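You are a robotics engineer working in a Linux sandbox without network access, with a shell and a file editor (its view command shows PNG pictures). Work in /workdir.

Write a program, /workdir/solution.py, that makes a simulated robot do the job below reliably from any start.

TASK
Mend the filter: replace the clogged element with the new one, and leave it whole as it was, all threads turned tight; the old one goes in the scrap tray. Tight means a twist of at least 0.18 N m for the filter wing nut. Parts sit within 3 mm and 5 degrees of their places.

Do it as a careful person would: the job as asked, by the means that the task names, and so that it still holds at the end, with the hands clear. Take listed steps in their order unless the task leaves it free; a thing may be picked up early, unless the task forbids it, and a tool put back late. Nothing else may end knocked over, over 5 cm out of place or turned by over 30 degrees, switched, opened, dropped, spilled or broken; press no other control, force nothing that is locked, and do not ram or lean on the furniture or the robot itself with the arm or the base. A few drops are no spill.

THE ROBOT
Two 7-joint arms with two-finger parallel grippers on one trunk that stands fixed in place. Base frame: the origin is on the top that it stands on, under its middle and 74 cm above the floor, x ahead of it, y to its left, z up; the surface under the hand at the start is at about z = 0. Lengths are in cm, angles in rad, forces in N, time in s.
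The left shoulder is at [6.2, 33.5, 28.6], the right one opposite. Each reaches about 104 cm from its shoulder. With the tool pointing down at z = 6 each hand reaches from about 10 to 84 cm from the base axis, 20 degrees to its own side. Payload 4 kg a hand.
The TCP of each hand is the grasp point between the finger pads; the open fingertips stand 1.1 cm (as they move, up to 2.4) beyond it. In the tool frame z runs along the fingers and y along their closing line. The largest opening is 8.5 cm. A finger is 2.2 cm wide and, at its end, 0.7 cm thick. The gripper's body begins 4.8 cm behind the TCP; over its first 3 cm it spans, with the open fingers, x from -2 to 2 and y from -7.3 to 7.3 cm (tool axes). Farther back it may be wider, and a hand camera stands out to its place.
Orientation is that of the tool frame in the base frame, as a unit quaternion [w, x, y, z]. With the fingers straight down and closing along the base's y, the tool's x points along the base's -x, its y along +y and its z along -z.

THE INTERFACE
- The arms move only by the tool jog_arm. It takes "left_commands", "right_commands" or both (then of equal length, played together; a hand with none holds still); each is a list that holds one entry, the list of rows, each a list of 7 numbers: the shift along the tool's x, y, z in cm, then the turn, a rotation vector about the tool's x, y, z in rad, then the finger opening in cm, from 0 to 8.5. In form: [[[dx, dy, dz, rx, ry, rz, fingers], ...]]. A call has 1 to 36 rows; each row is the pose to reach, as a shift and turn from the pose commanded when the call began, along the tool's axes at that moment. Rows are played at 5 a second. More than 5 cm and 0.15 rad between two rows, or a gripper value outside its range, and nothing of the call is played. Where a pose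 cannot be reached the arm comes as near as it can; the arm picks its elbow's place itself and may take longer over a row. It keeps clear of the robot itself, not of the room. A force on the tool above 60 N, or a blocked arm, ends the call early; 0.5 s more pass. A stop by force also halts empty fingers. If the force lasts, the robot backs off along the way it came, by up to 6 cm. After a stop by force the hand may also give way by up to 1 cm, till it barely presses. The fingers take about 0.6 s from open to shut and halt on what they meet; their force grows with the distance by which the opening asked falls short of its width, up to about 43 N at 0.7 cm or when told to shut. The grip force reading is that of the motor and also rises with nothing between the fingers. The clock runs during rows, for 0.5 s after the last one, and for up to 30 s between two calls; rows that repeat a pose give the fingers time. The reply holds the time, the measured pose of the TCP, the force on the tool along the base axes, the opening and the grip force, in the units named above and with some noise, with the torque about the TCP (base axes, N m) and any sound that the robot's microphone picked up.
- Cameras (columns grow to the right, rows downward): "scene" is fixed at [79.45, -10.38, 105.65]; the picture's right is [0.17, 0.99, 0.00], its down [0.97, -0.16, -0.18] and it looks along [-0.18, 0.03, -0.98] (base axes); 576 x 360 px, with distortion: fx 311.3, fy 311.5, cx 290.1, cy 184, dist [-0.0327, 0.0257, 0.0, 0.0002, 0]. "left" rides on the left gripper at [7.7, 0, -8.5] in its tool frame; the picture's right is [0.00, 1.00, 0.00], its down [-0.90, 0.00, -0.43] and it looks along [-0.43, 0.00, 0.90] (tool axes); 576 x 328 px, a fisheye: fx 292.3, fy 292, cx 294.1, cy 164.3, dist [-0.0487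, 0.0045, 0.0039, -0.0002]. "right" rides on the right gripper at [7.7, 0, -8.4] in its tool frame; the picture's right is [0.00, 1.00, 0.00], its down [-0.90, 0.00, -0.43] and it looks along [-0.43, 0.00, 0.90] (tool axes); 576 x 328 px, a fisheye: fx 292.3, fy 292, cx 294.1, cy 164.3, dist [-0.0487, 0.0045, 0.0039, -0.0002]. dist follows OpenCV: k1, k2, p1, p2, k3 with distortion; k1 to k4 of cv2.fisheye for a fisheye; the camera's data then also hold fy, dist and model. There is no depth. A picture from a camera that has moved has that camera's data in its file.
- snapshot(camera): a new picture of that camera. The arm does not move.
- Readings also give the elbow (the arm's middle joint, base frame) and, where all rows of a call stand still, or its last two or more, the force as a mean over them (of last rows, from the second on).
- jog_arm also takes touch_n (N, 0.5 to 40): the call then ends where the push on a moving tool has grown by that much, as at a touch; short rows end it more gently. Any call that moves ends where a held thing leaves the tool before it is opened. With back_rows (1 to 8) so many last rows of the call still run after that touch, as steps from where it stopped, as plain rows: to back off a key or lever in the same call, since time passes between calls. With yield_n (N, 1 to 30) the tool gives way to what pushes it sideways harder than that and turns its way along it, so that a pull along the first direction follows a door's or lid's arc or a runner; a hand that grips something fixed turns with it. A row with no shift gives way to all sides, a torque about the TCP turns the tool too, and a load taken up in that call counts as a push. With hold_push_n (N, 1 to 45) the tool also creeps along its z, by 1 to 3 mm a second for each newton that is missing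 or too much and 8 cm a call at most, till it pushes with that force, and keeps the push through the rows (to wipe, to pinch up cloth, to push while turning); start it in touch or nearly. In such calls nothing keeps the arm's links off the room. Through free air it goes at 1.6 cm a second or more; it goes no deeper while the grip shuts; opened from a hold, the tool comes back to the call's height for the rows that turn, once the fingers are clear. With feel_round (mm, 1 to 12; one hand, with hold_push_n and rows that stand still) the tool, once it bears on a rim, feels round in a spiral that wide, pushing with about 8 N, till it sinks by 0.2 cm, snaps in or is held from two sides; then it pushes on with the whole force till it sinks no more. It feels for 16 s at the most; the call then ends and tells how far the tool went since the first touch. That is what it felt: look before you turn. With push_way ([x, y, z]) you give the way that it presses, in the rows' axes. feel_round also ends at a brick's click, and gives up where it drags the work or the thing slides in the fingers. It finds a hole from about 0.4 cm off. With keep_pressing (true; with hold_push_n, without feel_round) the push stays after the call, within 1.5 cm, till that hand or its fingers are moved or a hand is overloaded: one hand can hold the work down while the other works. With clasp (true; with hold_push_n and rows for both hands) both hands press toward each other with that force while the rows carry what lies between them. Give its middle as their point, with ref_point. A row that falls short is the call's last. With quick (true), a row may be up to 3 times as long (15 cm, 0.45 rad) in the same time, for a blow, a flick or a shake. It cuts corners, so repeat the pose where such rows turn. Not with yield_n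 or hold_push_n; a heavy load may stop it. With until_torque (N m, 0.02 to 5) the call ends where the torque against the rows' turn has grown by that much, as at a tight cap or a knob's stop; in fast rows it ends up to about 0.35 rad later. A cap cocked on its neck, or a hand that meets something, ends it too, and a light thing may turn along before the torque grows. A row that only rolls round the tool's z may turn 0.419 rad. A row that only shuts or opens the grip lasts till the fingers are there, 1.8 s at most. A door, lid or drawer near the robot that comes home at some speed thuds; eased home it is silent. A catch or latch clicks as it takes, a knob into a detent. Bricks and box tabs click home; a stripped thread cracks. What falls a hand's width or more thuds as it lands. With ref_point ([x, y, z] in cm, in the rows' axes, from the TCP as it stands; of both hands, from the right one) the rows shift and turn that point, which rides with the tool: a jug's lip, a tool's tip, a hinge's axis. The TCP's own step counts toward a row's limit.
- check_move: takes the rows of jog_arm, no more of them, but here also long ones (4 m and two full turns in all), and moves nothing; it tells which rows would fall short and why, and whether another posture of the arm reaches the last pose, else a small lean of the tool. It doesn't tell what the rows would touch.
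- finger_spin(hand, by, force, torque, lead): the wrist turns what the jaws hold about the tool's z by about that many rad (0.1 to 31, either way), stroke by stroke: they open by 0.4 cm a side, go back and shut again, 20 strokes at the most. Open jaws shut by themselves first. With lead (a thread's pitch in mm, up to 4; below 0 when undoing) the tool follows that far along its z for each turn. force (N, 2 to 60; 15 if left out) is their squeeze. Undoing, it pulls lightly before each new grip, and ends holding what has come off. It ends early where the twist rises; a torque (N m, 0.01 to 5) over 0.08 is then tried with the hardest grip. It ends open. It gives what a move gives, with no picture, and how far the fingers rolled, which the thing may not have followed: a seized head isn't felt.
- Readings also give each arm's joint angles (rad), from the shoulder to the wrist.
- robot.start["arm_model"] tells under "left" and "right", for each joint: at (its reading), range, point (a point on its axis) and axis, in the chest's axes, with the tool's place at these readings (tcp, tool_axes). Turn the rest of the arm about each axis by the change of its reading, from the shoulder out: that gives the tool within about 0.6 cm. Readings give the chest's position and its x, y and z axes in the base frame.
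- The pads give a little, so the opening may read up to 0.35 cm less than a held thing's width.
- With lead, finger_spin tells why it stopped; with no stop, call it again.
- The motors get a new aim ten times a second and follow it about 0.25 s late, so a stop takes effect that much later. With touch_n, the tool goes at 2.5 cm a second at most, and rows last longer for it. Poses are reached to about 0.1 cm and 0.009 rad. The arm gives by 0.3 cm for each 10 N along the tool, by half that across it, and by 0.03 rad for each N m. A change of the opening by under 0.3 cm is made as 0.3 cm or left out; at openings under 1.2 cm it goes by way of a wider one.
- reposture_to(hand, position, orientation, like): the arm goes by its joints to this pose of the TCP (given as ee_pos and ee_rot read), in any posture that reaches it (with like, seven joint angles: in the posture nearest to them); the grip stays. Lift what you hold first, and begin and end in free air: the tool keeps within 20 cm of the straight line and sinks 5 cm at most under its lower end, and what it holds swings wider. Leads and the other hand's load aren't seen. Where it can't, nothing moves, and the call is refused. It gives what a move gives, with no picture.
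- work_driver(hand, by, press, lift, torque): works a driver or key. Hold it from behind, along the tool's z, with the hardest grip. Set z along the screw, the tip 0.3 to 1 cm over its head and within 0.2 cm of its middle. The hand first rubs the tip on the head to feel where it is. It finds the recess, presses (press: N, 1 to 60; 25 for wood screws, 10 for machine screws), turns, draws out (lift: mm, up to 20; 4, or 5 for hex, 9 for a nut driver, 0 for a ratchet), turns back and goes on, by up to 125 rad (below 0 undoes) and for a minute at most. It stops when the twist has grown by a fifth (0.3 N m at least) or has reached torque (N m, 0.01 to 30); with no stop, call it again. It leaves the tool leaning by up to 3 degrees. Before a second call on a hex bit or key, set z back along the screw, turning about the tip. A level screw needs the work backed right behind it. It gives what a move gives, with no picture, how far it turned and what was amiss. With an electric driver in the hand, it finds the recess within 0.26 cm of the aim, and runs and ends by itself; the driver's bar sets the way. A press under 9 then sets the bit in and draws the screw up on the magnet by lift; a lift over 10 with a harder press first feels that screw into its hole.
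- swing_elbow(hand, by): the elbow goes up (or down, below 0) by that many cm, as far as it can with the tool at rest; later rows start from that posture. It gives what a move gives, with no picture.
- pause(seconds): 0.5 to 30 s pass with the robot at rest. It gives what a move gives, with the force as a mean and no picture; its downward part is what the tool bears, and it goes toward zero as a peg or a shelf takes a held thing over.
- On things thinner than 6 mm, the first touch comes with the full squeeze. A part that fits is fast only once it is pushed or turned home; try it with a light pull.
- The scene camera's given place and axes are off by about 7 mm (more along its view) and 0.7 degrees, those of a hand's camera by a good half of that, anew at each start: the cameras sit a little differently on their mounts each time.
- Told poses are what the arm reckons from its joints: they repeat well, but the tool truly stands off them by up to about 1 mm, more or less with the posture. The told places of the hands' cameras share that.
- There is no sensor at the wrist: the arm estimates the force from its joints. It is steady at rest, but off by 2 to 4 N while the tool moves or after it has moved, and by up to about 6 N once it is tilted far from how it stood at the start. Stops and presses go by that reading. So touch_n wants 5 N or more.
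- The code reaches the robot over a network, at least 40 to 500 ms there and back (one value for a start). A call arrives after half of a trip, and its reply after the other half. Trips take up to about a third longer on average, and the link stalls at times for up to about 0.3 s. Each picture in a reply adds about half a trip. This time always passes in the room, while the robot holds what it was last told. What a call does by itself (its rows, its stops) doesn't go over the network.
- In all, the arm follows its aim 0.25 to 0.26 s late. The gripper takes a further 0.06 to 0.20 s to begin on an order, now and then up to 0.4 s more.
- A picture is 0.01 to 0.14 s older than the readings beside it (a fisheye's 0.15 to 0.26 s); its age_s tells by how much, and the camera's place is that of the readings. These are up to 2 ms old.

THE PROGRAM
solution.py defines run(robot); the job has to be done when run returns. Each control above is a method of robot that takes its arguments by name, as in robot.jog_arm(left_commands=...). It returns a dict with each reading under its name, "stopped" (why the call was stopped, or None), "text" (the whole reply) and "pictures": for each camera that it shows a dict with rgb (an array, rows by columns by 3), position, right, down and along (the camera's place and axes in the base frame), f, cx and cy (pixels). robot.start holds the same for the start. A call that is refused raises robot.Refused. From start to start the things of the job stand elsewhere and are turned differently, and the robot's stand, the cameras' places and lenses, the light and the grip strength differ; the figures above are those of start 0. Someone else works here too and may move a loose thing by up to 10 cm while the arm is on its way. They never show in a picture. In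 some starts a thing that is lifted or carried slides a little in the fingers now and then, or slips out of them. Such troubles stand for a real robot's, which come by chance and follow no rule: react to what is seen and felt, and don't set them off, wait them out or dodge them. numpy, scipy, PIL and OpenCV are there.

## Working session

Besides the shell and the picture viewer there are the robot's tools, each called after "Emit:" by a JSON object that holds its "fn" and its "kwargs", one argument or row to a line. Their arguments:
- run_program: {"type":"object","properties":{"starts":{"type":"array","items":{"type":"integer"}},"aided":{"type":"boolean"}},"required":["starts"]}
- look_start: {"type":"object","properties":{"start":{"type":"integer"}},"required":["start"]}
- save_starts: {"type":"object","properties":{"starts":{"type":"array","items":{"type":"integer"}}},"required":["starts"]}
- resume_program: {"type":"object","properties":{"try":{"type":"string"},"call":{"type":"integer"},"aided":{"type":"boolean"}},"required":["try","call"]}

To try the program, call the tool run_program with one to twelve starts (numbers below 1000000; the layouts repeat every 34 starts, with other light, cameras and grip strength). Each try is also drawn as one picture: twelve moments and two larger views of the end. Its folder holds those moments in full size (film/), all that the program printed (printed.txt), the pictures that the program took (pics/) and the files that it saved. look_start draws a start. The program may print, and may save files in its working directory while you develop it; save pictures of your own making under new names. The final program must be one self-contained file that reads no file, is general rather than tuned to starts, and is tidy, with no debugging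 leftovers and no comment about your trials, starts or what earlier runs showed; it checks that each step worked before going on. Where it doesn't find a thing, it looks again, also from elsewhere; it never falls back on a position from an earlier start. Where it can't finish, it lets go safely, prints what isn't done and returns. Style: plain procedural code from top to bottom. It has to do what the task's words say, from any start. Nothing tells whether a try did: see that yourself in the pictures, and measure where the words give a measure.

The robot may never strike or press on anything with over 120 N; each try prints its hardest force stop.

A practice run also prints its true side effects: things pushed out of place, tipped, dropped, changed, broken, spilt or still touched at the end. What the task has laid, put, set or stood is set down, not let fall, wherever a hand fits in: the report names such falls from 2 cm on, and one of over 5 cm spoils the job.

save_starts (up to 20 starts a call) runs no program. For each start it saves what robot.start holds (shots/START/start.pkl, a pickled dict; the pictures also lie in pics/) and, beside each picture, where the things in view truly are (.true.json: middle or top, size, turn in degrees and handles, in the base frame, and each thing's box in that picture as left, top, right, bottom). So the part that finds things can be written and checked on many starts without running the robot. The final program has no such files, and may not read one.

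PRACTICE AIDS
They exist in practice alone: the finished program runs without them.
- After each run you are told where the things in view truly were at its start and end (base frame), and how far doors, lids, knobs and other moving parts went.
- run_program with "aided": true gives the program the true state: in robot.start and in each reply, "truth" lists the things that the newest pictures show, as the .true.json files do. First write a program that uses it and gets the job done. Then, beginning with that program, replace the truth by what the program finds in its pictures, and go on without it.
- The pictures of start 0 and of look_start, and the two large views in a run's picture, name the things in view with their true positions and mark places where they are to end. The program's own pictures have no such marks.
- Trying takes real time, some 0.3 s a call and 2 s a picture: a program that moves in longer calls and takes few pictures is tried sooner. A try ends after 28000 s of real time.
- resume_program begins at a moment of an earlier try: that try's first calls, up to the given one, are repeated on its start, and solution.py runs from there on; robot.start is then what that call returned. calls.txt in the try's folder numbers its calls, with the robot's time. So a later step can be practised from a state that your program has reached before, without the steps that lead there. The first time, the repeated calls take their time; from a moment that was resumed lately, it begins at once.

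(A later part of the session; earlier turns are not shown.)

View /workdir/dev/a.png

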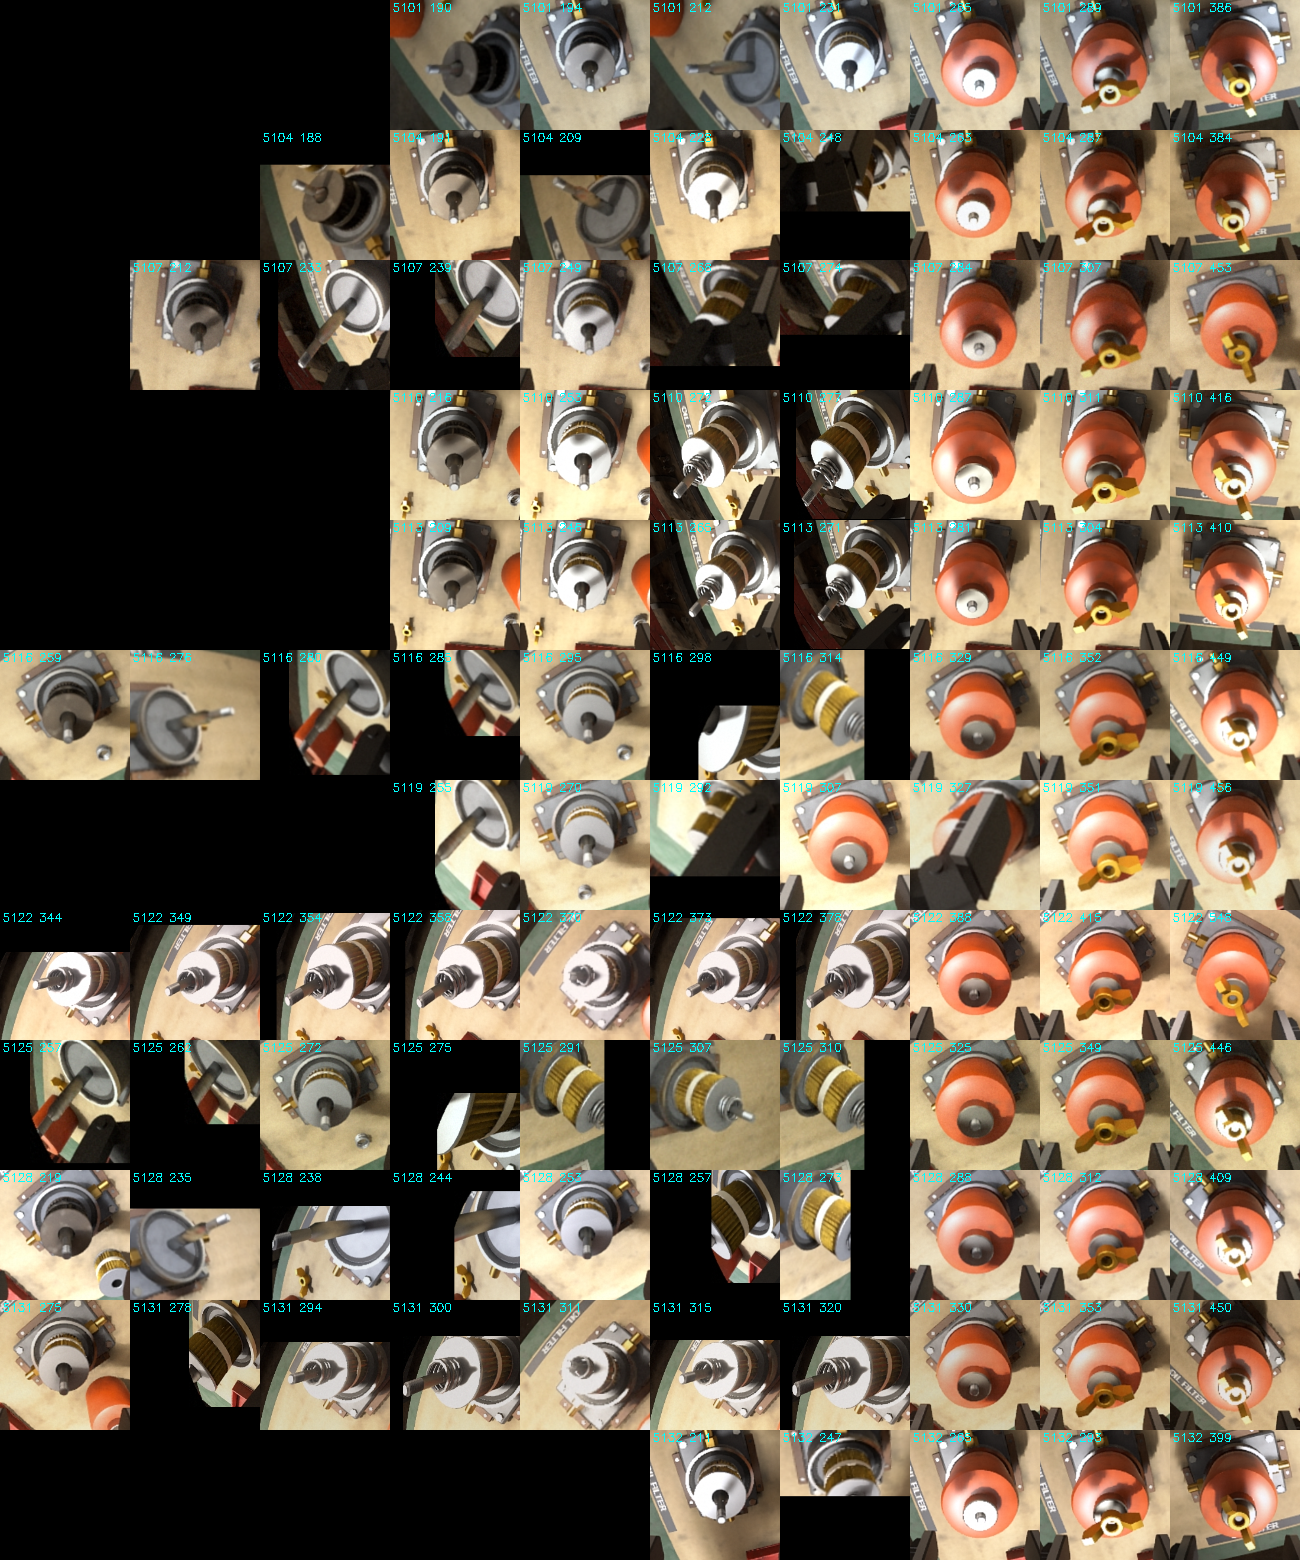

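View /workdir/runs/035_start5122/film.png

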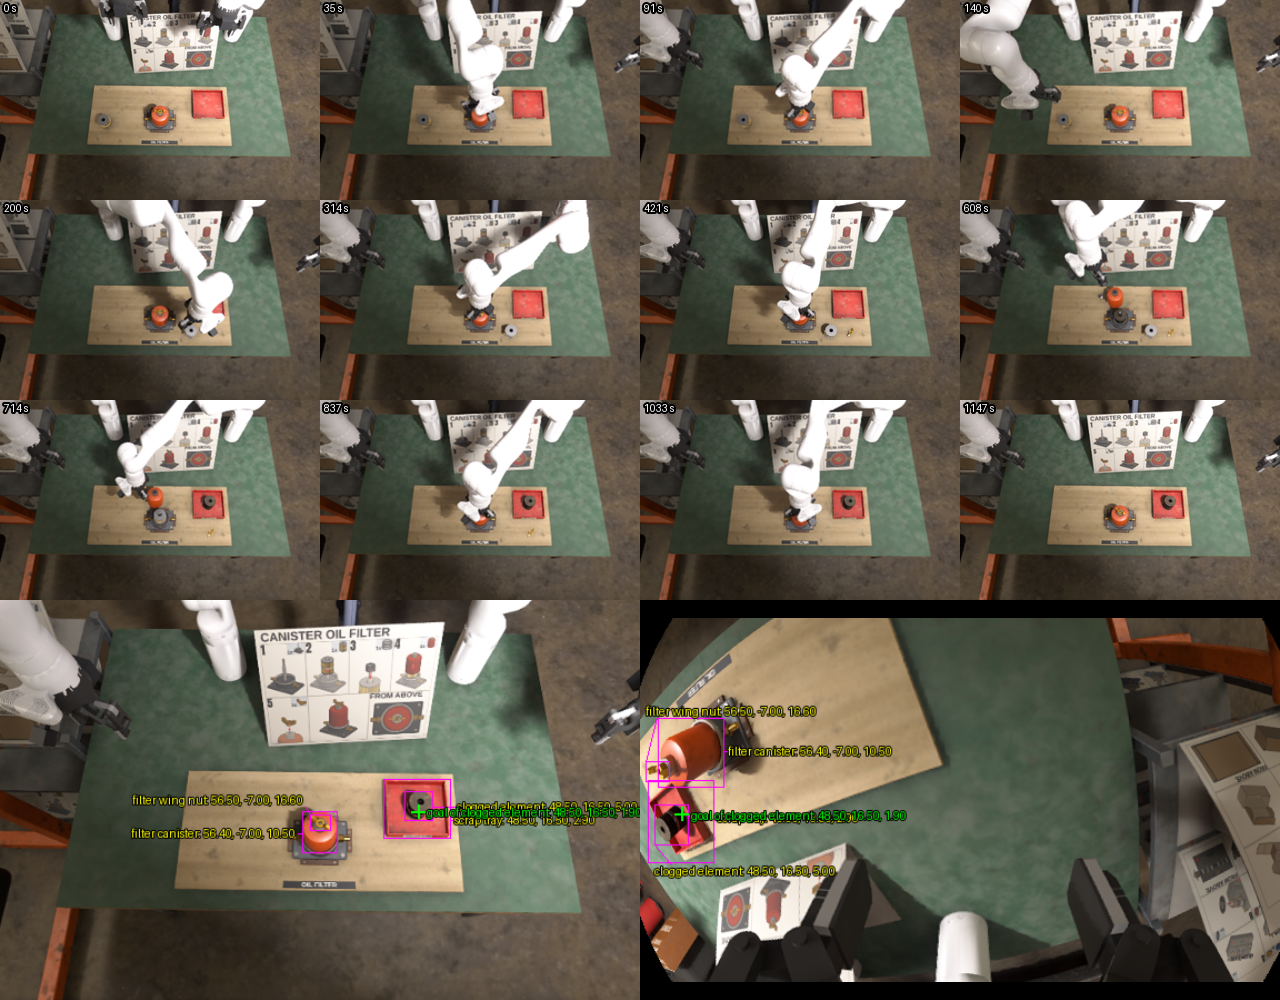

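```bash
cd /workdir; cmp solution.py dev/core.py && cmp solution.py runs/035_start5132/solution.py && echo "final file = the one tried"; cat runs/035_start*/printed.txt | grep -c "slipped"; grep -l slipped runs/035_start*/printed.txt | wc -l; cat runs/035_start*/printed.txt | grep -c "Not done"
```

```text
final file = the one tried
13
6
0
```

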